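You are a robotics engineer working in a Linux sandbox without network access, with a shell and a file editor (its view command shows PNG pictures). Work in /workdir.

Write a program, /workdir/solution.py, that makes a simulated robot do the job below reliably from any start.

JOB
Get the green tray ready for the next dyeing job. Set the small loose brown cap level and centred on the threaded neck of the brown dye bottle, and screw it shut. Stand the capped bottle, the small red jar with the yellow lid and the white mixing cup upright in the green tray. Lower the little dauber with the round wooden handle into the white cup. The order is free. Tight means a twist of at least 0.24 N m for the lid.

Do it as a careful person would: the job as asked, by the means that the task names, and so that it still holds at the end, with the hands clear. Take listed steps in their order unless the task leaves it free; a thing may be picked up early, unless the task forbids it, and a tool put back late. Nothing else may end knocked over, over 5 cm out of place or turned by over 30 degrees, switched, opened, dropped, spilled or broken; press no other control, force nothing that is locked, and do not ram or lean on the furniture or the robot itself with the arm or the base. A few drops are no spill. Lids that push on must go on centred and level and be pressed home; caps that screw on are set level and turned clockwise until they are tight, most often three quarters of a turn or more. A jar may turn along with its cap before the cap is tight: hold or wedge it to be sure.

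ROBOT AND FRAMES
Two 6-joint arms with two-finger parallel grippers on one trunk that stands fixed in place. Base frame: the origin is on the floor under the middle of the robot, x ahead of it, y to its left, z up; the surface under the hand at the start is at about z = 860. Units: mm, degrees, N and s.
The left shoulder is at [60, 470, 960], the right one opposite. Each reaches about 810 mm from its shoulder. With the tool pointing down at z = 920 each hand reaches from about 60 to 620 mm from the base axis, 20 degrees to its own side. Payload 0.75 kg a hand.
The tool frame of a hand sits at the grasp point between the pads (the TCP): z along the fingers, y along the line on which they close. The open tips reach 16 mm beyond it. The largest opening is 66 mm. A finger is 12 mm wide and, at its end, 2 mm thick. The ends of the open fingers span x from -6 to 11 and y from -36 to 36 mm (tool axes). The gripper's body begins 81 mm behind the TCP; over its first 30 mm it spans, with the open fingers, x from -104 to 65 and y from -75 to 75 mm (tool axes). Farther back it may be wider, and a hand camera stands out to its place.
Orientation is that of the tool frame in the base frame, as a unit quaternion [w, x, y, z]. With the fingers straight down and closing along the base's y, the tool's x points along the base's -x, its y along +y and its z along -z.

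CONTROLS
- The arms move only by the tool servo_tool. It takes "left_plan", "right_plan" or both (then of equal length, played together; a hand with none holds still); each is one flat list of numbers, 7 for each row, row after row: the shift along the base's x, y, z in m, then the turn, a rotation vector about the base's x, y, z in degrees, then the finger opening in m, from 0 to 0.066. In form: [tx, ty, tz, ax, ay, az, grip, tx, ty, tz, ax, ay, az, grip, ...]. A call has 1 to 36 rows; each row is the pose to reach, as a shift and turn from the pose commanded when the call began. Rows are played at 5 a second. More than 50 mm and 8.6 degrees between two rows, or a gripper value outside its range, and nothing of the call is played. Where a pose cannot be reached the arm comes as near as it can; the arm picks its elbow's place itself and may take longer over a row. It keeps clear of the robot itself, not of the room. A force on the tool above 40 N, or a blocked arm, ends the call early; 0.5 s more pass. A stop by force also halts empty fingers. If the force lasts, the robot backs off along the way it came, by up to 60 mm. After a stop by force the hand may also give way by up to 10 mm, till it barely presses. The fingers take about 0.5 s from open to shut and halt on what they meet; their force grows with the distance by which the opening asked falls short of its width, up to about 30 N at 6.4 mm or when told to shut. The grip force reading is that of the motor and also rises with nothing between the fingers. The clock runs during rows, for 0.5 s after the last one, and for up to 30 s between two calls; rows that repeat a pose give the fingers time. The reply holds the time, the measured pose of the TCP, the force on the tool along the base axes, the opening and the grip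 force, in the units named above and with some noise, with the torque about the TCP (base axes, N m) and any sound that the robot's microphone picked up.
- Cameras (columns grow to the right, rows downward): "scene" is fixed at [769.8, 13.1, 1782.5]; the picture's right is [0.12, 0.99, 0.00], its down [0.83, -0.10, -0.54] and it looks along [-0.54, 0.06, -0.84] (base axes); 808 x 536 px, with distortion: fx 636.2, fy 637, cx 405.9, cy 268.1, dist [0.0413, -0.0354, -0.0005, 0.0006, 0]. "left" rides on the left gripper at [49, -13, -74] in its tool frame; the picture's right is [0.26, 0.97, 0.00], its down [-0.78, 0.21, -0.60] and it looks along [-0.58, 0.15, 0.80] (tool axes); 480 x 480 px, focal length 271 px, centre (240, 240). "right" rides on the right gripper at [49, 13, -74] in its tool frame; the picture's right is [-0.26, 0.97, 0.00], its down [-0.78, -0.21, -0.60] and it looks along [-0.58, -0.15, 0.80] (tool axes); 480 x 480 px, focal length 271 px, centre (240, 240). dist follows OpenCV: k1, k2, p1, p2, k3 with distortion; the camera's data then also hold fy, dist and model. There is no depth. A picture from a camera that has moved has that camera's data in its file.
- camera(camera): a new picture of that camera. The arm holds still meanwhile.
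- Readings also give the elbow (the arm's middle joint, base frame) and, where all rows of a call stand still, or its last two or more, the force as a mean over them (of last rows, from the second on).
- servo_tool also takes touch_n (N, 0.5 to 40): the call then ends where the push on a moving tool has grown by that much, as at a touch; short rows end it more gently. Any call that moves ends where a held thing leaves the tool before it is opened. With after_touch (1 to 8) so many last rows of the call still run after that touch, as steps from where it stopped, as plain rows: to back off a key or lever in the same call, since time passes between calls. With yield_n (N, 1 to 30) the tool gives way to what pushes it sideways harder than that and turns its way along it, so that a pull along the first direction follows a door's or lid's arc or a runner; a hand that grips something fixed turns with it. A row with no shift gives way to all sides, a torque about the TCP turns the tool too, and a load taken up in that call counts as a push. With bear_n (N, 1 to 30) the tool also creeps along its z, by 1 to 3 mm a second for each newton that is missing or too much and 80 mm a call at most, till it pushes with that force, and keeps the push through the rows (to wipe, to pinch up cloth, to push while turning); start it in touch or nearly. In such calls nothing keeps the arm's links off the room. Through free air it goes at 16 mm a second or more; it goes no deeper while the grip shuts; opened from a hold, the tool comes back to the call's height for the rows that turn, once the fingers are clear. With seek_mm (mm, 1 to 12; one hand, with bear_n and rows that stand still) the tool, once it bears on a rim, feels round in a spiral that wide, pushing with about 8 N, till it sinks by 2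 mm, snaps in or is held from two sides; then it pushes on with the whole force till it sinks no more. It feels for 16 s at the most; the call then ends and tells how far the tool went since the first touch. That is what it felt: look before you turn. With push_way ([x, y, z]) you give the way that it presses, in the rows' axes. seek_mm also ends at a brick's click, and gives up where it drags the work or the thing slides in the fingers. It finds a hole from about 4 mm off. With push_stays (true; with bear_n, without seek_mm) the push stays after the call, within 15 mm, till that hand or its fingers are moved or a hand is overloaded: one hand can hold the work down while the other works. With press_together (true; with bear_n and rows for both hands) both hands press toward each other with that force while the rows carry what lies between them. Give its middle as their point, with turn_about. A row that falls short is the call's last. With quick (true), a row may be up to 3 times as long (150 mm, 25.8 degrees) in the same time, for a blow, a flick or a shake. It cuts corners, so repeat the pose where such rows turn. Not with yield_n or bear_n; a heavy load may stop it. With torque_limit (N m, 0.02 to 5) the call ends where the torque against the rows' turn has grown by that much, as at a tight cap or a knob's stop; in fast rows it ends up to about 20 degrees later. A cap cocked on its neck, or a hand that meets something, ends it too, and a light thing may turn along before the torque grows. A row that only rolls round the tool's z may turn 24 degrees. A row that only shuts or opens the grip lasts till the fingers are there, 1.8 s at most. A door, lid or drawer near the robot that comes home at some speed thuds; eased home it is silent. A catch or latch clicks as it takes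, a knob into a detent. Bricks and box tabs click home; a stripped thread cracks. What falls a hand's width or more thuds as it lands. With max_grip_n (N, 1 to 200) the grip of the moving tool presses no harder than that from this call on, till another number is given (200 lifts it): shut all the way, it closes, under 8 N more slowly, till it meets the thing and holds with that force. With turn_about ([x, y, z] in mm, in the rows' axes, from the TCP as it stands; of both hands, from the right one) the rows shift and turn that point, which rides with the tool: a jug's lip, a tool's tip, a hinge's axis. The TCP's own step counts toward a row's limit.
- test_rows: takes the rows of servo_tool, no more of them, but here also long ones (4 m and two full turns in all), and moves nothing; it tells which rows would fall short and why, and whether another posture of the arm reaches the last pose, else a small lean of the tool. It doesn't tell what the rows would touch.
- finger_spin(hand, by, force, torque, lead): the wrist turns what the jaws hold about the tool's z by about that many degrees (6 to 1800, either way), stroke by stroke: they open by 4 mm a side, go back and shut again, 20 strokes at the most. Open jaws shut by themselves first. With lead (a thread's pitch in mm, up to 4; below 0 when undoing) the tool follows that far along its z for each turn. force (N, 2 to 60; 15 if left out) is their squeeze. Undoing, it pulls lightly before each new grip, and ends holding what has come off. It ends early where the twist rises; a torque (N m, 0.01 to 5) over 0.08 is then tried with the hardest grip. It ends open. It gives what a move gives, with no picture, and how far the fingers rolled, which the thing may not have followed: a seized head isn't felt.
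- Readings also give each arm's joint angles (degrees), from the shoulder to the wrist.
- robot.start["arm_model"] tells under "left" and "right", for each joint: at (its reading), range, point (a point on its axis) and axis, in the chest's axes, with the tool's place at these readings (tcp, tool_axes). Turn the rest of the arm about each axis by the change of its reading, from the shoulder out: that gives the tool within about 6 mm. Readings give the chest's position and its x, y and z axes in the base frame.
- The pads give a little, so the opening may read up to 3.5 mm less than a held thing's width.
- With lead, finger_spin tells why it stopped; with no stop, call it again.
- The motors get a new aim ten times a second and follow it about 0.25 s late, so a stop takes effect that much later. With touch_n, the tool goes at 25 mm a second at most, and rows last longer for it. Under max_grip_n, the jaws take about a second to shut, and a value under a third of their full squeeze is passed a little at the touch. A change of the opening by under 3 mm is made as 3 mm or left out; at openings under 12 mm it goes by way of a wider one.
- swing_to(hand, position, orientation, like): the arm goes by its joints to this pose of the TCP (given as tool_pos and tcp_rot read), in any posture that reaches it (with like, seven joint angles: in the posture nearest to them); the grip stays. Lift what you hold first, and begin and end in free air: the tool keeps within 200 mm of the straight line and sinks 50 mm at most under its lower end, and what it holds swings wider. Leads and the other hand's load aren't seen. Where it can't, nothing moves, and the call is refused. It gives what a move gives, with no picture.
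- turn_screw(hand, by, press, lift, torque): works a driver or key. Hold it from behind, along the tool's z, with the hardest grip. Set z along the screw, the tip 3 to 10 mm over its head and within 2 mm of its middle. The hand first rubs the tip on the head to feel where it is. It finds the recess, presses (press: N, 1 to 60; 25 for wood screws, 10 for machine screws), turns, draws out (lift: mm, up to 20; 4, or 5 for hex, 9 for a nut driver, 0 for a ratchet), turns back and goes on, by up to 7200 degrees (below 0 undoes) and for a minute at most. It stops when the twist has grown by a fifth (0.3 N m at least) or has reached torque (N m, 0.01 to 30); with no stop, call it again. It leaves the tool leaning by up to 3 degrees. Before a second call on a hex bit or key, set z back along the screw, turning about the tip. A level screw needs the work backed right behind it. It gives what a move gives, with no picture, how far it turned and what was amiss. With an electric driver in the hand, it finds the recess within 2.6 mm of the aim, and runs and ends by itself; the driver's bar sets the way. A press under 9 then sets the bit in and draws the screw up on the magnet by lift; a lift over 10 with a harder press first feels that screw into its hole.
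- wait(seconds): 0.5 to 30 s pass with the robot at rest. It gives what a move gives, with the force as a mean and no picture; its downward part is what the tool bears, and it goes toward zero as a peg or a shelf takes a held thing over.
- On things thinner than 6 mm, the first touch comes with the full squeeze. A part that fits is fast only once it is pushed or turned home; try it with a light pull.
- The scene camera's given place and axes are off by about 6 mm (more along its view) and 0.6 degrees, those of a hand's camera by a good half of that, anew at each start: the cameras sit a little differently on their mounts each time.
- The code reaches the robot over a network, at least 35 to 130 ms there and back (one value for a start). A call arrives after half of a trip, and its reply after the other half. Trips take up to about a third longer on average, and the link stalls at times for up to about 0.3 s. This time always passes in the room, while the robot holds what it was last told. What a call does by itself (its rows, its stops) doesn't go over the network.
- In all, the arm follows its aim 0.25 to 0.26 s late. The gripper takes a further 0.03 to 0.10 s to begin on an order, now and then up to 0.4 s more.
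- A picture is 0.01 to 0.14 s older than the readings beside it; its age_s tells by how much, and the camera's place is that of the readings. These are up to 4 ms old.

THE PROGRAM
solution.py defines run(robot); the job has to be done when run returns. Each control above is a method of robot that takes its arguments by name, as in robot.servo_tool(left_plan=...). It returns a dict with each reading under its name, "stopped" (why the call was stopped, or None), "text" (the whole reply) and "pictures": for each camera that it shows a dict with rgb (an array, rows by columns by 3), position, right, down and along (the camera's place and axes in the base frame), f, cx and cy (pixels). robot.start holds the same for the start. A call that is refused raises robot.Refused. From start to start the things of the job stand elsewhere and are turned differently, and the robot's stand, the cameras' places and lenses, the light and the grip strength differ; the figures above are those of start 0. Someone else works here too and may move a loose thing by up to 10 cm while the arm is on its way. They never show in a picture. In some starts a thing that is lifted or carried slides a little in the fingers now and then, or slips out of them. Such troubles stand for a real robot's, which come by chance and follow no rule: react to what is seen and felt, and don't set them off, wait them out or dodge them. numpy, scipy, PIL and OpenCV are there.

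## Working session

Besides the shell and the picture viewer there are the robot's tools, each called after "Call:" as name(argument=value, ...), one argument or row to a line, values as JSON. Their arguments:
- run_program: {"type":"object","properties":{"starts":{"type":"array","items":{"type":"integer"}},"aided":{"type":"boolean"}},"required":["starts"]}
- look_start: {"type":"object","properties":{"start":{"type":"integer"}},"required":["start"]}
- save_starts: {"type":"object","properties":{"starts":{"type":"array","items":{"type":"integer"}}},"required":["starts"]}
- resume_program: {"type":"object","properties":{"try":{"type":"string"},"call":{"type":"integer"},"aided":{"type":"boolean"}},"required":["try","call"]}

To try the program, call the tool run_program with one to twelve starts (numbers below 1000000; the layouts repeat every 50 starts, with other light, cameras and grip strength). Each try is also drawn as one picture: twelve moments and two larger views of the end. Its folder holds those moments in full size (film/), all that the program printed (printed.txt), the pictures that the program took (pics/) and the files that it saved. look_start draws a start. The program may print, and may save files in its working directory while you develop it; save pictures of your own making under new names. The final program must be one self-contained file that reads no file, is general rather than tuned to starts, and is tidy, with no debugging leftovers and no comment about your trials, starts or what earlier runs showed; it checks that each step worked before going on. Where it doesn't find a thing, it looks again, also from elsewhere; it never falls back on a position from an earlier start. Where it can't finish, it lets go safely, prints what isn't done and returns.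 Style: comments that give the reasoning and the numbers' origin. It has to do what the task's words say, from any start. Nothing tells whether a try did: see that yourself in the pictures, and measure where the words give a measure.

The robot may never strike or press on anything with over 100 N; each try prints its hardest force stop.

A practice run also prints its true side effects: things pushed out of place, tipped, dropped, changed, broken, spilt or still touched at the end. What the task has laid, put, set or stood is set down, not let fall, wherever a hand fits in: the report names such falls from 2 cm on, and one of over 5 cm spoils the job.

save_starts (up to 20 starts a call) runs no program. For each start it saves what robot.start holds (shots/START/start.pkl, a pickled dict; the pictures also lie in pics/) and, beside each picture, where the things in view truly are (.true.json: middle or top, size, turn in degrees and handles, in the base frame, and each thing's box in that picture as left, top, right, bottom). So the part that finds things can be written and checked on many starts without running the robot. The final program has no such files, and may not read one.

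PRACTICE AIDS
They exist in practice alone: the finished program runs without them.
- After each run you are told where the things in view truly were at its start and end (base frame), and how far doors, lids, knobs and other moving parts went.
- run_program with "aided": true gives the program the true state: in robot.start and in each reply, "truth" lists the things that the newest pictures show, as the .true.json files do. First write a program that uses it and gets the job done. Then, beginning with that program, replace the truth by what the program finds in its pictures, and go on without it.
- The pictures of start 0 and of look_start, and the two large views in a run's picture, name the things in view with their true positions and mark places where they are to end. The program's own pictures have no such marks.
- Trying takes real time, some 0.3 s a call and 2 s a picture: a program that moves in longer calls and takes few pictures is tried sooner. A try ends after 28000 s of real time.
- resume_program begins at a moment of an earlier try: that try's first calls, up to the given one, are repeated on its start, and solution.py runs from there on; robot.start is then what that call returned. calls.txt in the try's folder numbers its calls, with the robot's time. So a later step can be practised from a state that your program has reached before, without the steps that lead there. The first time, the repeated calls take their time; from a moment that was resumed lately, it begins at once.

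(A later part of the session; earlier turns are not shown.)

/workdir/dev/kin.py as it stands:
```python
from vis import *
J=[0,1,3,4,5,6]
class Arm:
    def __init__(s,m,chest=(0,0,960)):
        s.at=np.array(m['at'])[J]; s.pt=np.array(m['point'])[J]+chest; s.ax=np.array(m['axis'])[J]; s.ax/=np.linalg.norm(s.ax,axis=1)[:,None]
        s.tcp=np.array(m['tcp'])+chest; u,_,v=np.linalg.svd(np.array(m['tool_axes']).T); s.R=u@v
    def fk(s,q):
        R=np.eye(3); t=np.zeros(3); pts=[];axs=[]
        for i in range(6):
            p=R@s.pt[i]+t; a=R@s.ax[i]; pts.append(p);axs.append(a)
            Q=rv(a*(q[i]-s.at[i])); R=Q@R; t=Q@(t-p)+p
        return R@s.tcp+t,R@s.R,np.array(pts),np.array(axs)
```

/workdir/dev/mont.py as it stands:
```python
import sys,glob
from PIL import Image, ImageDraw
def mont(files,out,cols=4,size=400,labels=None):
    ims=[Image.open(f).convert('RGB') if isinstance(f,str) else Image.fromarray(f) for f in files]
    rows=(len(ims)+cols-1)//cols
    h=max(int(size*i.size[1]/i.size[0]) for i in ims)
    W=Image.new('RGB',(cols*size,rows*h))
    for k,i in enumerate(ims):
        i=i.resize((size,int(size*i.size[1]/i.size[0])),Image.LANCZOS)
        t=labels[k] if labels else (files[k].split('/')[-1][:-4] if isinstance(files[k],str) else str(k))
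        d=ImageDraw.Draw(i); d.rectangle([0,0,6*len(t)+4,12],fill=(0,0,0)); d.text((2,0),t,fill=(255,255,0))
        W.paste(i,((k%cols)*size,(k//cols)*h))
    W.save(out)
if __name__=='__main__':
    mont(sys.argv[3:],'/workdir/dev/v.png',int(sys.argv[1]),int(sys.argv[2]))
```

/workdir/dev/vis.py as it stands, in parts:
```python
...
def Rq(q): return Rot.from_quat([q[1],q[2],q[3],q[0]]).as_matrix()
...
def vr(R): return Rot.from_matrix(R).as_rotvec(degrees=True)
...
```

```bash
cd /workdir/dev; cat > t4.py <<'E'
from kin import *
import sys
np.set_printoptions(precision=2,suppress=True,linewidth=200,sign=' ',floatmode='fixed')
D=pickle.load(open('ba.pkl','rb'))
def data(s,hh):
    L0=pickle.load(open(f'../shots/{s}/start.pkl','rb')); A=Arm(L0['arm_model'][hh]); out=[]; qp=None
    for h,r,cam,tc in D[s]:
        if h!=hh: continue
        q=np.array(r[h+'_joint angles'])[J]; p,R,pts,ax=A.fk(q)
        x=np.r_[tc.p-cam.p,vr(tc.R@cam.R.T)]
        Jm=np.vstack([np.cross(ax,cam.p-pts).T*np.pi/180,ax.T])
        # point masses: elbow 0.6, forearm 0.5, hand 1.0
        coms=[(1,0.8,(pts[1]+pts[2])/2),(2,0.7,(pts[2]+pts[4])/2),(5,0.9,p-R[:,2]*120)]
        tau=np.array([sum(m*9.81*np.cross(c-pts[j],[0,0,-1])@ax[j]/1000 for k,m,c in coms if k>=j) for j in range(6)])
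        out.append(dict(q=q,x=x,J=Jm,R=R,tau=tau,mv=np.sign(q-qp) if qp is not None else np.zeros(6),dq=q-qp if qp is not None else np.zeros(6))); qp=q
    return out
W=np.array([1,1,1,5,5,5.])
def fit(d,terms):
    A=[];b=[]
    for e in d:
        M=[e['J'],np.kron(np.eye(2),e['R'])]
        if 'tau' in terms: M.append((e['J']*e['tau'])[:,1:5])
        if 'mv' in terms: M.append(e['J']*e['mv'])
        if 'sg' in terms: M.append((e['J']*np.tanh(e['tau']/0.1))[:,3:5])
        if 'base' in terms: M.append(np.eye(6)[:,:3]); 
        if 'sc' in terms: M.append(e['J']*(e['q']-np.mean([k['q'] for k in d],0))/57.3)
        A.append(np.hstack(M)*W[:,None]); b.append(e['x']*W)
    A=np.vstack(A);b=np.concatenate(b); x=np.linalg.solve(A.T@A+0.05*np.eye(A.shape[1]),A.T@b); r=(b-A@x).reshape(-1,6)/W
    return x,r
if __name__=='__main__':
  for s in D:
    for h in ('left','right'):
        d=data(s,h); print(s,h,'raw mean',np.mean([e['x'] for e in d],0),'sd',np.std([e['x'] for e in d],0))
        for terms in ([],['tau'],['tau','mv'],['tau','mv','sg','base','sc']):
            x,r=fit(d,terms); print('   ',r.std(0),terms, x if len(terms)==2 else '')
E
python3 t4.py
```

```text
0 left raw mean [-0.76  2.35  1.84 -2.34  1.89  4.86] sd [ 0.85  1.23  2.24  0.89  1.45  0.59]
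    [ 0.73  1.38  1.75  0.04  0.04  0.05] [] 
    [ 0.76  0.94  1.06  0.11  0.07  0.05] ['tau'] 
    [ 0.77  0.91  1.04  0.10  0.07  0.05] ['tau', 'mv'] [-0.35 -1.19  2.97  1.30 -0.53  1.99  1.46  3.05  2.75  0.21  0.19 -3.37  0.09 -0.82 -1.41  1.27  0.04  0.03  0.05  0.02  0.02  0.02]
    [ 0.36  0.40  0.62  0.04  0.05  0.06] ['tau', 'mv', 'sg', 'base', 'sc'] 
0 right raw mean [-7.37  1.98  4.12  0.65  0.02 -1.15] sd [ 1.31  1.78  0.66  0.27  0.21  0.11]
    [ 0.76  1.28  0.79  0.13  0.05  0.05] [] 
    [ 0.69  1.27  0.67  0.14  0.06  0.06] ['tau'] 
    [ 0.71  1.20  0.64  0.13  0.07  0.07] ['tau', 'mv'] [ 0.12 -0.29  0.75  0.43 -0.20  2.75  3.00  3.51 -3.97  0.10 -0.10 -1.31  0.04 -0.22 -0.19  0.62  0.05 -0.04  0.01 -0.00  0.01  0.01]
    [ 0.50  0.48  0.65  0.13  0.07  0.08] ['tau', 'mv', 'sg', 'base', 'sc'] 
2 left raw mean [ 0.86  7.72  3.51 -0.08  0.58 -2.42] sd [ 1.20  0.79  1.65  0.67  0.57  0.53]
    [ 1.00  1.31  0.63  0.13  0.15  0.09] [] 
    [ 1.04  1.24  0.70  0.13  0.14  0.08] ['tau'] 
    [ 1.07  1.18  0.67  0.13  0.13  0.08] ['tau', 'mv'] [-1.05 -0.18 -0.54  1.97  0.76 -2.12  3.37  0.76 -4.93 -0.09 -0.37  1.37  0.03  0.13 -0.29  0.03  0.06  0.00  0.02  0.06  0.00  0.02]
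    [ 0.42  0.39  0.39  0.07  0.04  0.06] ['tau', 'mv', 'sg', 'base', 'sc'] 
2 right raw mean [-1.15 -4.38  5.87  0.77  1.31 -2.23] sd [ 1.54  0.68  0.93  0.41  0.28  0.17]
    [ 0.64  0.45  0.54  0.04  0.09  0.03] [] 
    [ 0.63  0.46  0.53  0.06  0.08  0.03] ['tau'] 
    [ 0.61  0.46  0.54  0.05  0.08  0.03] ['tau', 'mv'] [-0.65  0.16 -0.90  1.20  0.83  0.09  3.10 -0.22 -4.18 -0.21  0.00  1.90 -0.01  0.10 -0.23  0.04  0.01  0.01  0.01 -0.01 -0.00 -0.01]
    [ 0.40  0.26  0.43  0.03  0.06  0.03] ['tau', 'mv', 'sg', 'base', 'sc'] 
3 left raw mean [-2.32 -0.77 -0.53  0.16  0.40  1.13] sd [ 0.81  2.22  1.25  0.30  0.27  0.21]
    [ 0.77  1.19  1.03  0.02  0.04  0.06] [] 
    [ 0.65  1.03  0.85  0.08  0.06  0.06] ['tau'] 
    [ 0.64  0.92  0.86  0.08  0.06  0.08] ['tau', 'mv'] [ 0.18  0.10 -2.58 -0.48  0.91  1.10  1.83 -1.76  2.98  0.12 -0.02 -0.34  0.05  0.46 -0.02  0.07  0.04  0.01  0.02 -0.02  0.06  0.02]
    [ 0.40  0.43  0.69  0.05  0.05  0.05] ['tau', 'mv', 'sg', 'base', 'sc'] 
3 right raw mean [ 3.57  3.82 -2.15 -0.92 -1.16 -0.36] sd [ 1.24  1.84  1.81  0.29  0.23  0.31]
    [ 0.74  0.60  0.62  0.06  0.07  0.04] [] 
    [ 0.66  0.55  0.51  0.06  0.06  0.04] ['tau'] 
    [ 0.64  0.52  0.52  0.07  0.06  0.04] ['tau', 'mv'] [ 0.85  0.18 -1.47 -1.82 -0.01  0.32 -2.96 -1.57  3.47 -0.07  0.07  0.45  0.03  0.28 -1.35 -0.37  0.03  0.02  0.02 -0.01 -0.02  0.01]
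    [ 0.39  0.39  0.46  0.06  0.04  0.04] ['tau', 'mv', 'sg', 'base', 'sc'] 
7 left raw mean [-1.49  0.88  1.57  0.24 -1.23  0.13] sd [ 1.00  2.09  1.22  0.16  0.13  0.10]
    [ 1.40  1.74  1.23  0.04  0.06  0.06] [] 
    [ 1.14  1.45  1.06  0.11  0.13  0.08] ['tau'] 
    [ 1.11  1.40  1.12  0.11  0.12  0.07] ['tau', 'mv'] [ 0.51 -0.76 -1.08 -0.93  0.05  0.49  0.75  0.51  1.43 -0.38  0.03  0.11  0.09  0.22 -2.87  0.15 -0.01  0.03  0.06 -0.05  0.01 -0.02]
    [ 0.53  0.58  0.72  0.04  0.05  0.07] ['tau', 'mv', 'sg', 'base', 'sc'] 
7 right raw mean [ 5.03 -6.50 -0.05 -2.49 -3.23  3.33] sd [ 2.75  2.49  3.05  0.68  0.83  0.46]
    [ 0.84  0.63  0.85  0.07  0.06  0.05] [] 
    [ 0.73  0.51  0.81  0.09  0.07  0.05] ['tau'] 
    [ 0.72  0.49  0.81  0.09  0.07  0.05] ['tau', 'mv'] [ 1.08 -0.23 -0.96 -3.21  0.04 -3.45  1.29 -3.95 -0.16 -0.01 -0.41  0.30  0.05  0.23 -1.07  0.10  0.00  0.01  0.02 -0.01  0.04  0.02]
    [ 0.47  0.22  0.42  0.05  0.04  0.05] ['tau', 'mv', 'sg', 'base', 'sc'] 
```

```bash
cd /workdir/dev; cat > t5.py <<'E'
from kin import *
import sys
np.set_printoptions(precision=2,suppress=True,linewidth=200,sign=' ',floatmode='fixed')
SH={'left':np.array([60,470.]),'right':np.array([60,-470.])}
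def orient(h,p,tilt=0,roll=0):
    d=np.array(p[:2])-SH[h]; az=np.degrees(np.arctan2(d[1],d[0]))
    return Rot.from_euler('z',az,degrees=True).as_matrix()@Rot.from_euler('y',-tilt,degrees=True).as_matrix()@np.diag([-1,1,-1.])@Rot.from_euler('z',roll,degrees=True).as_matrix()
open('/dev/null')
E
cd ..; cat > solution.py <<'E'
import sys; sys.path.insert(0,'/workdir/dev')
from kin import *
def run(robot):
    LOG=[]
    for h in ('right','left'):
        r=robot.start; A=Arm(r['arm_model'][h]); cp=np.array(r[h+'_tool_pos']); cR=Rq(r[h+'_tcp_rot']); q=np.array(r[h+'_joint angles'])[J]
        rng=np.random.default_rng(1)
        def go(qt,hold=0):
            nonlocal cp,cR,q
            p1,R1=A.fk(qt)[:2]; n=int(max(1,np.ceil(np.linalg.norm(p1-cp)/25),np.ceil(np.abs(qt-q).max()/4)))
            rows=[]
            for i in list(range(1,n+1))+[n]*hold:
                p,R=A.fk(q+(qt-q)*i/n)[:2]; rows+=list((p-cp)/1000)+list(vr(R@cR.T))+[0.066]
            r=robot.servo_tool(**{h+'_plan':[float(x) for x in rows]}); cp,cR,q=p,R,qt
            LOG.append((h,qt,n,hold,r)); 
            if r['stopped']: print(r['stopped'])
        for base in ([15,-15,85,0,105,0],[15,10,60,0,100,0],[15,25,40,0,70,0],[15,-10,110,0,10,0]):
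            base=np.array(base,float); go(base,2)
            for k in range(6): go(base+rng.uniform(-6,6,6),k%2*3)
            b=q.copy()
            for s in list(range(1,9))+list(range(7,-9,-1)): go(b+0.25*s*np.array([1,1,-1,1,1,1]))
            LOG.append((h,q,0,9,robot.wait(seconds=5)))
        go(np.array([10,-19,91,0,108,0.]))
    pickle.dump((robot.start,LOG),open('log.pkl','wb'))
E
```

```text
(no output)
```

Call:
run_program(
  starts=[0,1],
)

```text
start 0: the program ran to its end; ended at 313 s after 258 calls; force stops 0; side effects: none; picture: runs/004_start0/film.png
truly, at the start (base frame, mm): leather dye bottle middle [355.0, 27.0, 924.0], turned -163.0 degrees; finished work tray top [405.0, -159.0, 863.0], turned 90.0 degrees; shoe cream jar middle [382.0, 179.0, 890.0], turned -92.0 degrees; mixing cup middle [264.0, -266.0, 898.0], turned 52.0 degrees; polish dauber middle [293.0, -118.0, 895.0], turned -147.0 degrees; finished work tray middle [405.0, -159.0, 872.0], turned 90.0 degrees; polish tin middle [520.0, -314.0, 872.0], turned -25.0 degrees; polish tin middle [520.0, -229.0, 872.0], turned -61.0 degrees; lid middle [260.0, -59.0, 868.0], turned 90.0 degrees; dusty shoe middle [551.0, 620.0, 902.0], turned -86.0 degrees; buckle drawer middle [385.0, 535.0, 740.0], slid to 0.0 (shut 0.0, open 336.0)
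truly, at the end (base frame, mm): leather dye bottle middle [355.0, 27.0, 924.0], turned -163.0 degrees; finished work tray top [405.0, -159.0, 863.0], turned 90.0 degrees; shoe cream jar middle [382.0, 179.0, 890.0], turned -92.0 degrees; mixing cup middle [264.0, -266.0, 898.0], turned 52.0 degrees; polish dauber middle [293.0, -118.0, 895.0], turned -147.0 degrees; polish tin middle [520.0, -314.0, 872.0], turned -25.0 degrees; dusty shoe middle [551.0, 620.0, 902.0], turned -86.0 degrees; finished work tray middle [405.0, -159.0, 872.0], turned 90.0 degrees; polish tin middle [520.0, -229.0, 872.0], turned -61.0 degrees; buckle drawer middle [385.0, 535.0, 740.0], slid to 0.0 (shut 0.0, open 336.0)
truly, parts that move: buckle drawer slides from 0 (shut) to 336 (open) mm: 0 at the start, 0 to 0 on the way, 0 at the end; brush drawer slides from 0 (shut) to 336 (open) mm: 0 at the start, 0 to 0 on the way, 0 at the end; sealer arm turns from 0 (shut) to 38 (open) degrees: -0 at the start, -0 to -0 on the way, -0 at the end; pinch roller knob turns from 0 (shut) to 80 (open) degrees: 0 at the start, 0 to 0 on the way, 0 at the end; meter crank turns from 0 (shut) to 360 (open) degrees: 0 at the start, 0 to 0 on the way, 0 at the end; foil stamper ram slides from 0 (shut) to 40 (open) mm: 0 at the start, 0 to 0 on the way, 0 at the end; foil stamper lever turns from 0 (shut) to 70 (open) degrees: -0 at the start, -0 to -0 on the way, -0 at the end; foil stamper switch turns from 0 (shut) to 70 (open) degrees: 0 at the start, 0 to 0 on the way, 0 at the end

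start 1: the program ran to its end; ended at 304 s after 258 calls; force stops 0; side effects: none; picture: runs/004_start1/film.png
truly, at the start (base frame, mm): leather dye bottle middle [264.0, 148.0, 924.0], turned -73.0 degrees; finished work tray top [405.0, -152.0, 863.0], turned 90.0 degrees; shoe cream jar middle [507.0, 176.0, 890.0], turned -56.0 degrees; mixing cup middle [281.0, -352.0, 898.0], turned -135.0 degrees; polish dauber middle [244.0, -115.0, 895.0], turned 128.0 degrees; finished work tray middle [405.0, -152.0, 872.0], turned 90.0 degrees; polish tin middle [520.0, -307.0, 872.0], turned -25.0 degrees; polish tin middle [520.0, -222.0, 872.0], turned -61.0 degrees; lid middle [260.0, -52.0, 868.0], turned 90.0 degrees; dusty shoe middle [551.0, 620.0, 902.0], turned -86.0 degrees
truly, at the end (base frame, mm): leather dye bottle middle [264.0, 148.0, 924.0], turned -73.0 degrees; finished work tray top [405.0, -152.0, 863.0], turned 90.0 degrees; shoe cream jar middle [507.0, 176.0, 890.0], turned -56.0 degrees; mixing cup middle [281.0, -352.0, 898.0], turned -135.0 degrees; polish dauber middle [244.0, -115.0, 895.0], turned 128.0 degrees; polish tin middle [520.0, -307.0, 872.0], turned -25.0 degrees; dusty shoe middle [551.0, 620.0, 902.0], turned -86.0 degrees; polish tin middle [520.0, -222.0, 872.0], turned -61.0 degrees; finished work tray middle [405.0, -152.0, 872.0], turned 90.0 degrees
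truly, parts that move: brush drawer slides from 0 (shut) to 336 (open) mm: 0 at the start, 0 to 0 on the way, 0 at the end; sealer arm turns from 0 (shut) to 38 (open) degrees: -0 at the start, -0 to -0 on the way, -0 at the end; pinch roller knob turns from 0 (shut) to 80 (open) degrees: 0 at the start, 0 to 0 on the way, 0 at the end; meter crank turns from 0 (shut) to 360 (open) degrees: 0 at the start, 0 to 0 on the way, 0 at the end; sealer timer dial turns from 0 (shut) to 180 (open) degrees: 0 at the start, 0 to 0 on the way, 0 at the end; foil stamper ram slides from 0 (shut) to 40 (open) mm: 0 at the start, 0 to 0 on the way, 0 at the end; foil stamper lever turns from 0 (shut) to 70 (open) degrees: -0 at the start, -0 to -0 on the way, -0 at the end; foil stamper switch turns from 0 (shut) to 70 (open) degrees: 0 at the start, 0 to 0 on the way, 0 at the end
```

```bash
cd /workdir/dev; cat > t5.py <<'E'
from kin import *
np.set_printoptions(precision=2,suppress=True,linewidth=200,sign=' ',floatmode='fixed')
S,L=pickle.load(open('../runs/004_start0/log.pkl','rb'))
A=Arm(S['arm_model']['right']); qp=None
for k,(h,qt,n,hold,r) in enumerate(L[32:64]):
    q=np.array(r[h+'_joint angles'])[J]; p,R,pts,ax=A.fk(q)
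    Jm=np.vstack([np.cross(ax,p-pts).T/1000,ax.T]); tau=Jm.T@np.r_[r[h+'_ft_force'],r[h+'_moment']]
    print('d',qt-qp if qp is not None else '','e',qt-q,'tau',tau,hold); qp=qt
for s in (0,1):
  S,L=pickle.load(open(f'../runs/004_start{s}/log.pkl','rb'))
  for k in range(0,256,32):
    e=np.array([qt-np.array(r[h+'_joint angles'])[J] for h,qt,n,hold,r in L[k:k+32]])
    up=e[13:15].mean(0); dn=e[27:31].mean(0)
    print(s,L[k][0],L[k][1],'mid',(up+dn)/2,'half',(up-dn)/2)
E
python3 t5.py
```

```text
d  e [ 0.60  0.70 -1.10 -0.80  0.00 -0.20] tau [-0.16  1.92  5.53 -0.01  4.00  0.00] 2
d [-5.52  0.34 -0.49 -5.25  1.70  4.23] e [ 0.48  0.84 -1.39 -1.05  0.80  0.73] tau [ 0.56  0.98  3.31  0.48  2.16 -0.06] 0
d [ 6.64 -3.22  4.57  5.37 -1.57 -1.20] e [ 0.62 -0.98 -0.82 -0.19  0.43  0.34] tau [-0.60 -0.52 -4.59 -0.35 -3.42  0.04] 3
d [-5.34  6.71 -1.88  3.33 -3.83  0.59] e [ 0.18  0.84 -1.30 -0.25  0.10  0.33] tau [ 0.33  2.15  6.00 -0.13  4.27  0.01] 0
d [ 0.52 -8.86  2.06  0.89  8.22 -3.97] e [ 0.40 -1.22 -0.14 -0.26  0.32 -0.14] tau [-0.34 -1.11 -5.35  0.06 -4.07  0.05] 3
d [ 0.99 -0.89 -2.51 -1.70 -0.49 -2.28] e [ 0.69 -1.31 -0.75 -0.96 -0.17 -0.12] tau [ 0.11  2.90  2.07  0.05  0.28 -0.02] 0
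d [-0.71  7.59  1.91  2.93 -8.22  2.40] e [ 0.28  0.37  0.16 -0.44 -0.19  0.19] tau [-0.35 -1.78 -1.44 -0.19  0.00 -0.04] 3
d [ 0.25  0.25 -0.25  0.25  0.25  0.25] e [ 0.53  0.42 -0.19 -0.39  0.16  0.34] tau [-0.10 -1.27  0.50 -0.15  1.03  0.06] 0
d [ 0.25  0.25 -0.25  0.25  0.25  0.25] e [ 0.48  0.67 -0.44 -0.34  0.41  0.29] tau [-0.15 -1.01  0.33 -0.16  0.73 -0.02] 0
d [ 0.25  0.25 -0.25  0.25  0.25  0.25] e [ 0.43  0.82 -0.79 -0.29  0.66  0.24] tau [-0.44 -2.63 -2.54 -0.14 -0.55 -0.02] 0
d [ 0.25  0.25 -0.25  0.25  0.25  0.25] e [ 0.48  0.87 -1.04 -0.34  0.81  0.09] tau [ 0.09 -0.28  1.79 -0.20  1.53  0.02] 0
d [ 0.25  0.25 -0.25  0.25  0.25  0.25] e [ 0.53  0.82 -1.29 -0.39  0.86  0.14] tau [ 0.08  1.20  4.48 -0.41  3.01 -0.01] 0
d [ 0.25  0.25 -0.25  0.25  0.25  0.25] e [ 0.58  0.77 -1.34 -0.44  0.61  0.39] tau [ 0.27  1.80  5.71 -0.39  3.76 -0.01] 0
d [ 0.25  0.25 -0.25  0.25  0.25  0.25] e [ 0.43  0.72 -1.39 -0.29  0.76  0.14] tau [ 0.35  1.94  5.89 -0.34  3.85 -0.01] 0
d [ 0.25  0.25 -0.25  0.25  0.25  0.25] e [ 0.38  0.27 -0.74 -0.24  0.21 -0.01] tau [ 0.11  2.22  6.00 -0.48  3.83 -0.04] 0
d [-0.25 -0.25  0.25 -0.25 -0.25 -0.25] e [ 0.23  0.02 -0.39 -0.49 -0.04 -0.16] tau [-0.04  0.12  1.20 -0.13  1.21  0.05] 0
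d [-0.25 -0.25  0.25 -0.25 -0.25 -0.25] e [ 0.28 -0.23 -0.24 -0.74  0.21 -0.11] tau [-0.29 -2.32 -4.12  0.22 -2.10  0.03] 0
d [-0.25 -0.25  0.25 -0.25 -0.25 -0.25] e [ 0.23 -0.48 -0.49 -0.59  0.26 -0.06] tau [-0.11 -1.99 -4.34  0.31 -2.51  0.01] 0
d [-0.25 -0.25  0.25 -0.25 -0.25 -0.25] e [ 0.38 -0.73 -0.34 -0.84  0.01 -0.01] tau [-0.25 -1.13 -3.49  0.15 -2.35  0.04] 0
d [-0.25 -0.25  0.25 -0.25 -0.25 -0.25] e [ 0.53 -0.88 -0.59 -1.09  0.16  0.24] tau [-0.42 -1.02 -4.98  0.20 -3.57  0.01] 0
d [-0.25 -0.25  0.25 -0.25 -0.25 -0.25] e [ 0.28 -1.13 -0.34 -0.54  0.01  0.19] tau [ 0.54 -0.84 -4.20  0.56 -2.97 -0.00] 0
d [-0.25 -0.25  0.25 -0.25 -0.25 -0.25] e [ 0.23 -1.38 -0.39 -0.59  0.06  0.24] tau [-0.30 -1.11 -5.93  0.26 -4.32  0.01] 0
d [-0.25 -0.25  0.25 -0.25 -0.25 -0.25] e [ 0.38 -1.63 -0.14 -0.64 -0.19  0.19] tau [ 0.03  0.15 -3.73  0.30 -3.19 -0.04] 0
d [-0.25 -0.25  0.25 -0.25 -0.25 -0.25] e [ 0.43 -1.38 -0.29 -0.49  0.06  0.24] tau [-0.28 -1.45 -5.99  0.27 -4.17  0.02] 0
d [-0.25 -0.25  0.25 -0.25 -0.25 -0.25] e [ 0.38 -1.63 -0.24 -0.74  0.01  0.29] tau [-0.55 -0.59 -5.00  0.05 -3.83 -0.01] 0
d [-0.25 -0.25  0.25 -0.25 -0.25 -0.25] e [ 0.33 -1.78  0.01 -0.89 -0.24  0.24] tau [-0.36 -1.35 -6.04  0.24 -4.27  0.04] 0
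d [-0.25 -0.25  0.25 -0.25 -0.25 -0.25] e [ 0.38 -1.33 -0.44 -0.84  0.11  0.39] tau [-0.45 -0.84 -5.73  0.22 -4.26  0.03] 0
d [-0.25 -0.25  0.25 -0.25 -0.25 -0.25] e [ 0.43 -1.48 -0.29 -0.89 -0.14  0.14] tau [ 0.07  0.68 -2.99  0.24 -2.90 -0.01] 0
d [-0.25 -0.25  0.25 -0.25 -0.25 -0.25] e [ 0.38 -1.43 -0.34 -0.84  0.21  0.29] tau [-0.30 -1.32 -6.06  0.21 -4.24  0.01] 0
d [-0.25 -0.25  0.25 -0.25 -0.25 -0.25] e [ 0.43 -1.58 -0.19 -0.99 -0.04  0.34] tau [-0.61 -0.77 -5.63  0.04 -4.24  0.03] 0
d [-0.25 -0.25  0.25 -0.25 -0.25 -0.25] e [ 0.48 -1.73  0.06 -1.14 -0.29  0.29] tau [ 0.16 -0.82 -5.30  0.39 -3.96  0.03] 0
d [ 0.00  0.00  0.00  0.00  0.00  0.00] e [ 0.48 -1.63  0.06 -0.84 -0.29  0.39] tau [-0.34  0.63 -2.55 -0.01 -2.48 -0.01] 9
0 right [ 15.00 -15.00  85.00   0.00 105.00   0.00] mid [ 0.64 -0.10  0.04 -0.65 -0.16  0.36] half [-0.07  0.76 -0.54  0.15  0.29 -0.08]
0 right [  15.00   10.00   60.00    0.00  100.00    0.00] mid [ 0.42 -0.53 -0.63 -0.61  0.21  0.16] half [-0.01  1.03 -0.44  0.35  0.28 -0.10]
0 right [ 15.00  25.00  40.00   0.00  70.00   0.00] mid [ 0.47 -0.45 -1.51 -0.96  0.67  0.57] half [ 0.11  1.31 -0.59  0.29  0.22  0.01]
0 right [ 15.00 -10.00 110.00   0.00  10.00   0.00] mid [  0.58  -0.46  -0.54 -11.53  -0.06  11.72] half [ 0.07  0.94 -0.56  3.36  0.24 -3.35]
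0 right [ 10.00 -19.00  91.00   0.00 108.00   0.00] mid [-0.02 -0.27 -0.07 -0.04  0.04 -0.05] half [-0.06  0.64 -0.47  0.29  0.34 -0.11]
0 left [ 13.19 -21.61  88.48   1.32 104.36   3.01] mid [ 0.03 -0.77 -0.39  0.06  0.19  0.04] half [ 0.13  1.06 -0.57  0.22  0.29  0.12]
0 left [ 9.58  9.67 65.66  3.56 93.81 -2.21] mid [ 0.07 -0.95 -0.81  0.00  0.40  0.07] half [ 0.16  1.26 -0.59  0.17  0.25  0.01]
0 left [17.41 24.59 45.72 -3.90 68.52 -5.64] mid [ 0.19 -0.77 -0.35 -2.90  0.17  2.98] half [ 0.11  0.75 -0.55  1.64  0.26 -1.51]
1 right [ 15.00 -15.00  85.00   0.00 105.00   0.00] mid [ 0.66 -0.10 -0.01 -0.50 -0.22  0.45] half [-0.04  0.76 -0.49  0.30  0.35 -0.06]
1 right [  15.00   10.00   60.00    0.00  100.00    0.00] mid [ 0.37 -0.57 -0.65 -0.46  0.19  0.41] half [ 0.09  1.16 -0.51  0.30  0.29  0.10]
1 right [ 15.00  25.00  40.00   0.00  70.00   0.00] mid [ 0.36 -0.61 -1.38 -0.74  0.69  0.56] half [-0.02  1.37 -0.67  0.41  0.36 -0.13]
1 right [ 15.00 -10.00 110.00   0.00  10.00   0.00] mid [  0.59  -0.63  -0.37 -10.34  -0.16  10.52] half [ 0.11  1.01 -0.52  2.77  0.14 -2.65]
1 right [ 10.00 -19.00  91.00   0.00 108.00   0.00] mid [-0.33 -0.05 -0.26  0.31  0.09 -0.28] half [ 0.10  0.66 -0.49  0.14  0.39  0.11]
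1 left [ 13.19 -21.61  88.48   1.32 104.36   3.01] mid [-0.00 -0.53 -0.63  0.11  0.31 -0.10] half [ 0.06  0.92 -0.39  0.22  0.33  0.01]
1 left [ 9.58  9.67 65.66  3.56 93.81 -2.21] mid [ 0.06 -0.51 -1.70 -0.07  0.99  0.06] half [ 0.17  1.18 -0.40  0.05  0.21  0.02]
1 left [17.41 24.59 45.72 -3.90 68.52 -5.64] mid [ 0.08 -0.66 -0.65 -1.63  0.62  1.60] half [ 0.08  0.84 -0.40  1.06  0.26 -0.99]
```

```bash
cd /workdir/dev; cat > t6.py <<'E'
from t4 import *
from mont import mont
ims=[]; W2=np.zeros((900,1400,3),np.uint8)+255
cols=[(255,0,0),(0,160,0),(0,0,255),(200,0,200),(255,128,0),(0,160,160),(0,0,0),(128,128,0)]
k=0; CAL={}
for s in D:
    for h in ('left','right'):
        d=data(s,h); x,r=fit(d,['base']); mt=x[6:12]; CAL[s,h]=x
        es=[e for e in D[s] if e[0]==h]
        g=np.median([e[2].rgb.max(2) for e in es],axis=0); g2=np.percentile([e[2].rgb.max(2) for e in es],60,axis=0)
        _,rr,cam,_=es[0]; R=Rq(rr[h+'_tcp_rot']); p=np.array(rr[h+'_tool_pos'])
        cp=np.mean([Rq(e[1][h+'_tcp_rot']).T@(e[2].p-e[1][h+'_tool_pos']) for e in es],0); cR=Rot.from_matrix([Rq(e[1][h+'_tcp_rot']).T@e[2].R for e in es]).mean().as_matrix()
        print(s,h,'nominal',cp,cR.T.ravel().round(4),'mount',mt,'base',x[12:],'res',r.std(0))
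        m=cv2.resize(g2.astype(np.float32),None,fx=4,fy=4,interpolation=cv2.INTER_CUBIC)<110
        cs=max(1,1); cs=cv2.findContours(m.astype(np.uint8),cv2.RETR_LIST,cv2.CHAIN_APPROX_NONE)[0]
        u=(np.vstack([c[:,0] for c in cs])+.5)/4
        for col,use in ((0,0),(1,1)):
            v=np.c_[(u-240)/271.2,np.ones(len(u))]@(rv(mt[3:]*use)@cR).T; o=cp+mt[:3]*use
            for j,sg in enumerate((-1,1)):
                t=(sg*33-o[1])/v[:,1]; P=o+t[:,None]*v; P=P[(t>0)&(t<150)]
                near=(sg*cp[1]>0)
                for a in P:
                    X=int(175+350*(2*col+near)+a[0]*7); Y=int(200-a[2]*7)
                    if 0<=X<1400 and 0<=Y<900 and abs(a[0])<25: W2[Y,X]=cols[k]
        k+=1
for c in range(4):
    cv2.drawMarker(W2,(175+350*c,200),(0,0,0)); cv2.line(W2,(175+350*c-42,88),(175+350*c+42,88),(150,150,150))
cv2.imwrite('v.png',W2[:700]); pickle.dump(CAL,open('calx.pkl','wb'))
E
python3 t6.py
```

```text
0 left nominal [ 48.41 -12.58 -74.53] [ 0.25  0.97  0.00 -0.78  0.20 -0.60 -0.58  0.15  0.80] mount [-2.05  2.14  1.62  0.13  0.23 -3.40] base [-1.50  6.41 -2.11] res [ 0.60  0.96  0.78  0.04  0.04  0.05]
0 right nominal [ 49.43  12.92 -74.21] [-0.26  0.97  0.00 -0.78 -0.21 -0.60 -0.58 -0.15  0.80] mount [ 2.33  2.89 -4.58  0.13 -0.02 -0.39] base [-4.41 -0.42  0.61] res [ 0.71  0.57  0.76  0.14  0.05  0.05]
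2 left nominal [ 48.54 -12.66 -74.55] [ 0.26  0.97  0.00 -0.78  0.21 -0.60 -0.58  0.15  0.80] mount [ 2.30 -0.99 -4.52 -0.24 -0.49  1.95] base [ 3.88  4.33  2.55] res [ 0.53  0.93  0.61  0.08  0.05  0.07]
2 right nominal [ 49.31  12.57 -74.12] [-0.26  0.97 -0.00 -0.78 -0.21 -0.60 -0.58 -0.15  0.80] mount [ 2.47  0.46 -5.05 -0.15 -0.01  1.33] base [ 1.66 -2.86  1.07] res [ 0.43  0.27  0.47  0.03  0.07  0.03]
3 left nominal [ 48.33 -12.68 -74.37] [ 0.26  0.97  0.00 -0.78  0.21 -0.60 -0.58  0.15  0.80] mount [ 2.04 -0.86  2.16  0.12  0.02 -0.15] base [-1.80 -0.09  0.05] res [ 0.64  1.12  1.04  0.04  0.05  0.05]
3 right nominal [ 49.16  13.17 -74.24] [-0.26  0.97  0.00 -0.78 -0.21 -0.60 -0.58 -0.15  0.80] mount [-2.62 -2.30  3.24 -0.10  0.07  1.06] base [-2.11  1.73 -0.50] res [ 0.49  0.51  0.55  0.07  0.05  0.03]
7 left nominal [ 48.24 -12.89 -74.31] [ 0.26  0.97 -0.00 -0.78  0.21 -0.60 -0.58  0.15  0.80] mount [-0.28  2.09  1.39 -0.32  0.12 -0.66] base [-6.39  1.49  3.00] res [ 1.03  1.47  0.87  0.04  0.07  0.06]
7 right nominal [ 48.49  13.64 -74.12] [-0.25  0.97 -0.00 -0.78 -0.20 -0.60 -0.58 -0.15  0.80] mount [ 1.55 -4.58 -1.51 -0.03 -0.37  0.55] base [-1.43  1.41 -3.17] res [ 0.68  0.59  0.81  0.06  0.04  0.04]
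```

View /workdir/dev/v.png

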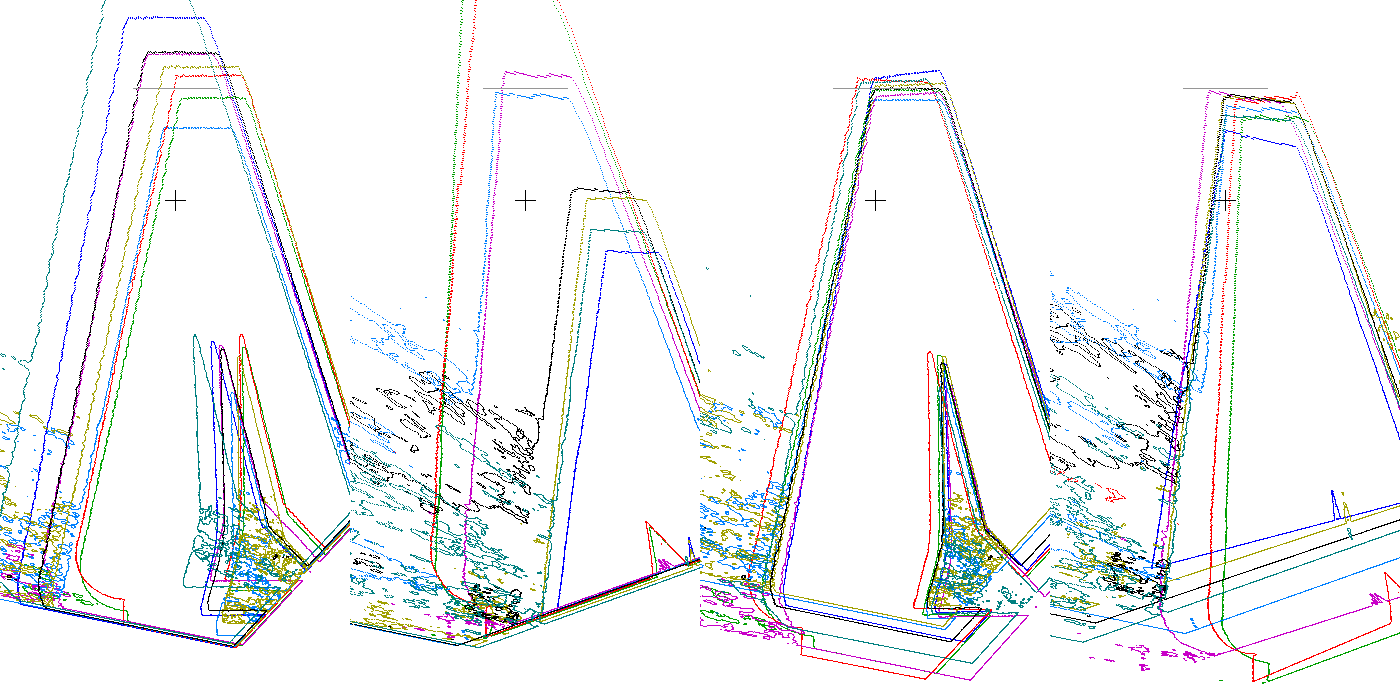

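```bash
cd /workdir/dev; cat > mot.py <<'E'
import numpy as np, cv2, pickle
from scipy.spatial.transform import Rotation
np.set_printoptions(precision=1,suppress=True,linewidth=200)
def turn(w): return Rotation.from_rotvec(w,degrees=True).as_matrix()
def turn_of(R): return Rotation.from_matrix(R).as_rotvec(degrees=True)
def rz(a):
    c,s=np.cos(np.radians(a)),np.sin(np.radians(a)); return np.array([[c,-s,0],[s,c,0],[0,0,1.]])
def ry(a):
    c,s=np.cos(np.radians(a)),np.sin(np.radians(a)); return np.array([[c,0,s],[0,1,0],[-s,0,c]])
def frame(p,R=np.eye(3)):
    T=np.eye(4);T[:3,:3]=R;T[:3,3]=p;return T
def wrap(a): return (a+180)%360-180
inv=np.linalg.inv
BAND=np.array([0.1,1.0,0.55,0.25,0.3,0.1])
class Arm:
    def __init__(s,robot,side):
        s.robot=robot; s.side=side; m=robot.start['arm_model'][side] if 'arm_model' in robot.start else pickle.load(open('/workdir/shots/0/start.pkl','rb'))['arm_model'][side]
        pts=np.array(m['point'])+[0,0,960]; s.shoulder=pts[1]
        s.L=[np.linalg.norm(b-a) for a,b in ((pts[1],pts[3]),(pts[3],pts[5]),(pts[5],np.array(m['tcp'])+[0,0,960]))]
        k=-m['axis'][0][2]; s.sign=np.array([-k,1,1,-k,1,-k]).round()
        s.off=np.zeros(6); s.slack=np.zeros(6); s.grip=66; s.take(robot.start)
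    def take(s,r):
        q=r[s.side+'_tcp_rot']; s.read=frame(r[s.side+'_tool_pos'],Rotation.from_quat([*q[1:],q[0]]).as_matrix())
        s.q=np.delete(r[s.side+'_joint angles'],2)*s.sign; s.width=r[s.side+'_width']; s.r=r
    def fk(s,q):
        A=rz(q[0])@ry(q[1]); B=A@ry(q[2]); C=B@rz(q[3])@ry(q[4])@rz(q[5])
        return frame(s.shoulder+s.L[0]*A[:,2]+s.L[1]*B[:,2]+s.L[2]*C[:,2],C)
    def ik(s,T):
        d=T[:3,3]-s.L[2]*T[:3,2]-s.shoulder; D=np.linalg.norm(d); a,b=s.L[:2]
        q3=np.arccos(np.clip((D*D-a*a-b*b)/(2*a*b),-1,1)); q2=np.arctan2(np.hypot(d[0],d[1]),d[2])-np.arctan2(b*np.sin(q3),a+b*np.cos(q3))
        q1,q2,q3=np.degrees([np.arctan2(d[1],d[0]),q2,q3]); W=(rz(q1)@ry(q2+q3)).T@T[:3,:3]
        k=1 if W[0,2]>=0 else -1
        q4=np.degrees(np.arctan2(k*W[1,2],k*W[0,2])); q5=k*np.degrees(np.arccos(np.clip(W[2,2],-1,1)))
        V=(rz(q4)@ry(q5)).T@W
        return np.array([q1,q2,q3,q4,q5,np.degrees(np.arctan2(V[1,0],V[0,0]))])
    @property
    def pose(s): return s.fk(s.q+s.off)@inv(s.fk(s.q))@s.read
    def az(s,p): return np.degrees(np.arctan2(p[1]-s.shoulder[1],p[0]-s.shoulder[0]))
    def aim(s,p,tilt=0,az=None): return frame(p,rz(s.az(p) if az is None else az)@ry(180-tilt))
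    def play(s,steps,grip=None,hold=1,**kw):
        """steps: joint changes from now"""
        if grip is not None: s.grip=grip
        q0=s.q.copy(); base=s.fk(q0+s.slack); lead=s.slack.copy(); rows=[]; prev=np.zeros(6); mark=np.zeros(6)
        for d in steps:
            go=np.abs(d-mark)>0.08; lead=np.where(go,np.sign(d-mark)*BAND,lead); mark=np.where(go,d,mark)
            T=s.fk(q0+d+lead); rows.append([*(T[:3,3]-base[:3,3])/1000,*turn_of(T[:3,:3]@base[:3,:3].T),s.grip/1000])
        rows+=rows[-1:]*hold
        r=s.robot.servo_tool(**{s.side+'_plan':[float(x) for x in np.ravel(rows)]},**kw); s.take(r)
        moved=s.q-q0; sl=d+lead-moved
        s.slack=np.where(np.abs(d)>3,lead,sl) if not r['stopped'] else np.zeros(6)
        if r['stopped']: print('STOP',r['stopped'])
        return r
    def joints_to(s,q,grip=None):
        d=q-s.off-s.q; n=int(max(1,np.ceil(np.linalg.norm(s.fk(s.q+d)[:3,3]-s.read[:3,3])/22),np.ceil(np.abs(d).max()/4)))
        while n>34:
            s.play([d*i/n for i in range(1,35)],grip,0); return s.joints_to(q,grip)
        return s.play([d*i/n for i in range(1,n+1)],grip)
    def line(s,T,step=15,grip=None,**kw):
        P=s.pose; d=T[:3,3]-P[:3,3]; w=turn_of(T[:3,:3]@P[:3,:3].T); n=int(max(1,np.ceil(np.linalg.norm(d)/step),np.ceil(np.linalg.norm(w)/5)))
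        q0=s.ik(P)
        return s.play([wrap(s.ik(frame(P[:3,3]+d*i/n,turn(w*i/n)@P[:3,:3]))-q0) for i in range(1,n+1)],grip,**kw)
    def err(s,T): P=s.pose; return np.r_[P[:3,3]-T[:3,3],turn_of(P[:3,:3]@T[:3,:3].T)]
    def settle(s,T,tol=1.0,ztol=2.0,n=6,step=15,grip=None,verbose=True):
        es=[]
        for i in range(n):
            s.line(T,step,grip); e=s.err(T); es.append(e[:3])
            if np.hypot(*e[:2])<tol and abs(e[2])<ztol and np.linalg.norm(e[3:])<0.8: break
        if verbose: print(' settle',s.side,T[:3,3],*es,e[3:],'F',s.r[s.side+'_ft_force'])
    def squeeze(s,w,**kw):
        s.grip=w; r=s.robot.servo_tool(**{s.side+'_plan':[0,0,0,0,0,0,w/1000]*2},**kw); s.take(r); return r
E
cat > t7.py <<'E'
from t4 import *
import mot
CAL={}
for s in D:
    S=pickle.load(open(f'../shots/{s}/start.pkl','rb'))
    for h in ('left','right'):
        d=data(s,h)
        A=np.vstack([np.hstack([e['J'],np.kron(np.eye(2),e['R'])])*W[:,None] for e in d]); b=np.concatenate([e['x']*W for e in d])
        x=np.linalg.solve(A.T@A+np.diag([.1]*9+[30]*3),A.T@b)
        class R: start=S
        a=mot.Arm(R,h); CAL[s,h]=x[:6]*a.sign; print(s,h,x,a.L,np.abs(a.fk(a.q)-a.read).max().round(2),np.abs(a.ik(a.read)-a.q).max().round(2))
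pickle.dump(CAL,open('offs.pkl','wb'))
E
python3 t7.py; cd ..; cat > solution.py <<'E'
import sys; sys.path.insert(0,'/workdir/dev')
from mot import *
def run(robot):
    C=pickle.load(open('/workdir/dev/offs.pkl','rb'))
    L,R=Arm(robot,'left'),Arm(robot,'right'); L.off=C[7,'left']; R.off=C[7,'right']
    def tr(cam,names=('lid','leather dye bottle')):
        c=robot.camera(camera=cam)
        print('  T',[(t['name'][:7],t['centre'],t['tilt'],t['yaw']) for t in c['truth'] if t['name'] in names])
    cap=np.array([310,52,860.]); bot=np.array([310,148,860.]); up=np.array([0,0,1.])
    R.joints_to(R.ik(R.aim([200,-250,1100])))
    for w in (50,35,20,8,66): R.squeeze(w); robot.camera(camera='right')
    az=L.az(cap)-25
    L.joints_to(L.ik(L.aim(cap+up*150,0,az)))
    for w in (50,35,20,8,66): L.squeeze(w); robot.camera(camera='left')
    L.settle(L.aim(cap+up*70,0,az),grip=50); tr('left')
    L.settle(L.aim(cap+up*19,0,az),step=10); tr('left')
    L.squeeze(0,max_grip_n=15); print('w',L.width,L.r['left_grasp_force']); tr('left')
    L.settle(L.aim(cap+up*60,0,az),n=1); tr('left')
    L.settle(L.aim(cap+up*200,0,az),n=1); print(L.pose[:3,3]); tr('left')
    H=R.aim(bot+up*72,78)
    pre=H.copy(); pre[:3,3]-=H[:3,2]*70
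    hi=pre.copy(); hi[2,3]+=100
    R.joints_to(R.ik(hi)); tr('right'); tr('scene')
    R.settle(pre); tr('right'); R.settle(H); tr('right')
    R.squeeze(0); print('w',R.width,R.r['right_grasp_force']); tr('right')
    L.take(R.r)
    L.settle(L.aim(bot+up*175)); tr('left'); tr('right'); tr('scene')
    L.settle(L.aim(bot+up*153),tol=0.6); tr('left'); tr('right')
E
```

```text
0 left [-0.4 -0.8 -0.0  1.4 -0.4  5.3  1.9  5.6  2.2  0.1  0.2 -0.0] [np.float64(305.89493294266913), np.float64(299.975065630462), np.float64(199.70821214962575)] 58.31 11.2
0 right [ 0.1 -0.0 -0.1  0.5 -0.2  1.4  3.0  4.7 -4.2  0.1 -0.1 -0.0] [np.float64(305.8642018935855), np.float64(300.0353312528376), np.float64(199.70741097916203)] 48.12 11.27
2 left [-1.1  0.0 -0.0  2.0  0.7 -3.5  3.3 -0.5 -5.4 -0.1 -0.4  0.0] [np.float64(305.8460396997155), np.float64(300.017282835506), np.float64(199.8128624488423)] 39.46 11.2
2 right [-0.7  0.1 -0.5  1.2  0.8  2.0  3.5 -1.8 -4.2 -0.2  0.0  0.0] [np.float64(305.8111999257058), np.float64(300.02474897914675), np.float64(199.80740727010095)] 44.85 11.25
3 left [ 0.2  0.4 -0.7 -0.5  0.7  1.4  2.3 -1.5  1.9  0.1 -0.0 -0.0] [np.float64(305.89217054380447), np.float64(299.9504792461582), np.float64(199.71572296642026)] 48.53 11.22
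3 right [ 0.8  0.4 -0.4 -1.8 -0.1  0.8 -2.7 -1.8  3.0 -0.1  0.0  0.0] [np.float64(305.8421324801408), np.float64(300.0097331754422), np.float64(199.7193280581527)] 47.88 11.28
7 left [ 0.5 -0.2 -0.1 -1.0 -0.2  0.4  1.2  0.1 -0.0 -0.4  0.0 -0.0] [np.float64(305.8516470447723), np.float64(300.0293485644363), np.float64(199.71747544969625)] 44.73 11.12
7 right [ 1.0 -0.0 -0.0 -3.2 -0.1 -3.2  1.6 -4.1 -0.7  0.0 -0.3  0.0] [np.float64(305.86572217232845), np.float64(299.9884997795749), np.float64(199.7126435656992)] 49.7 11.21
```

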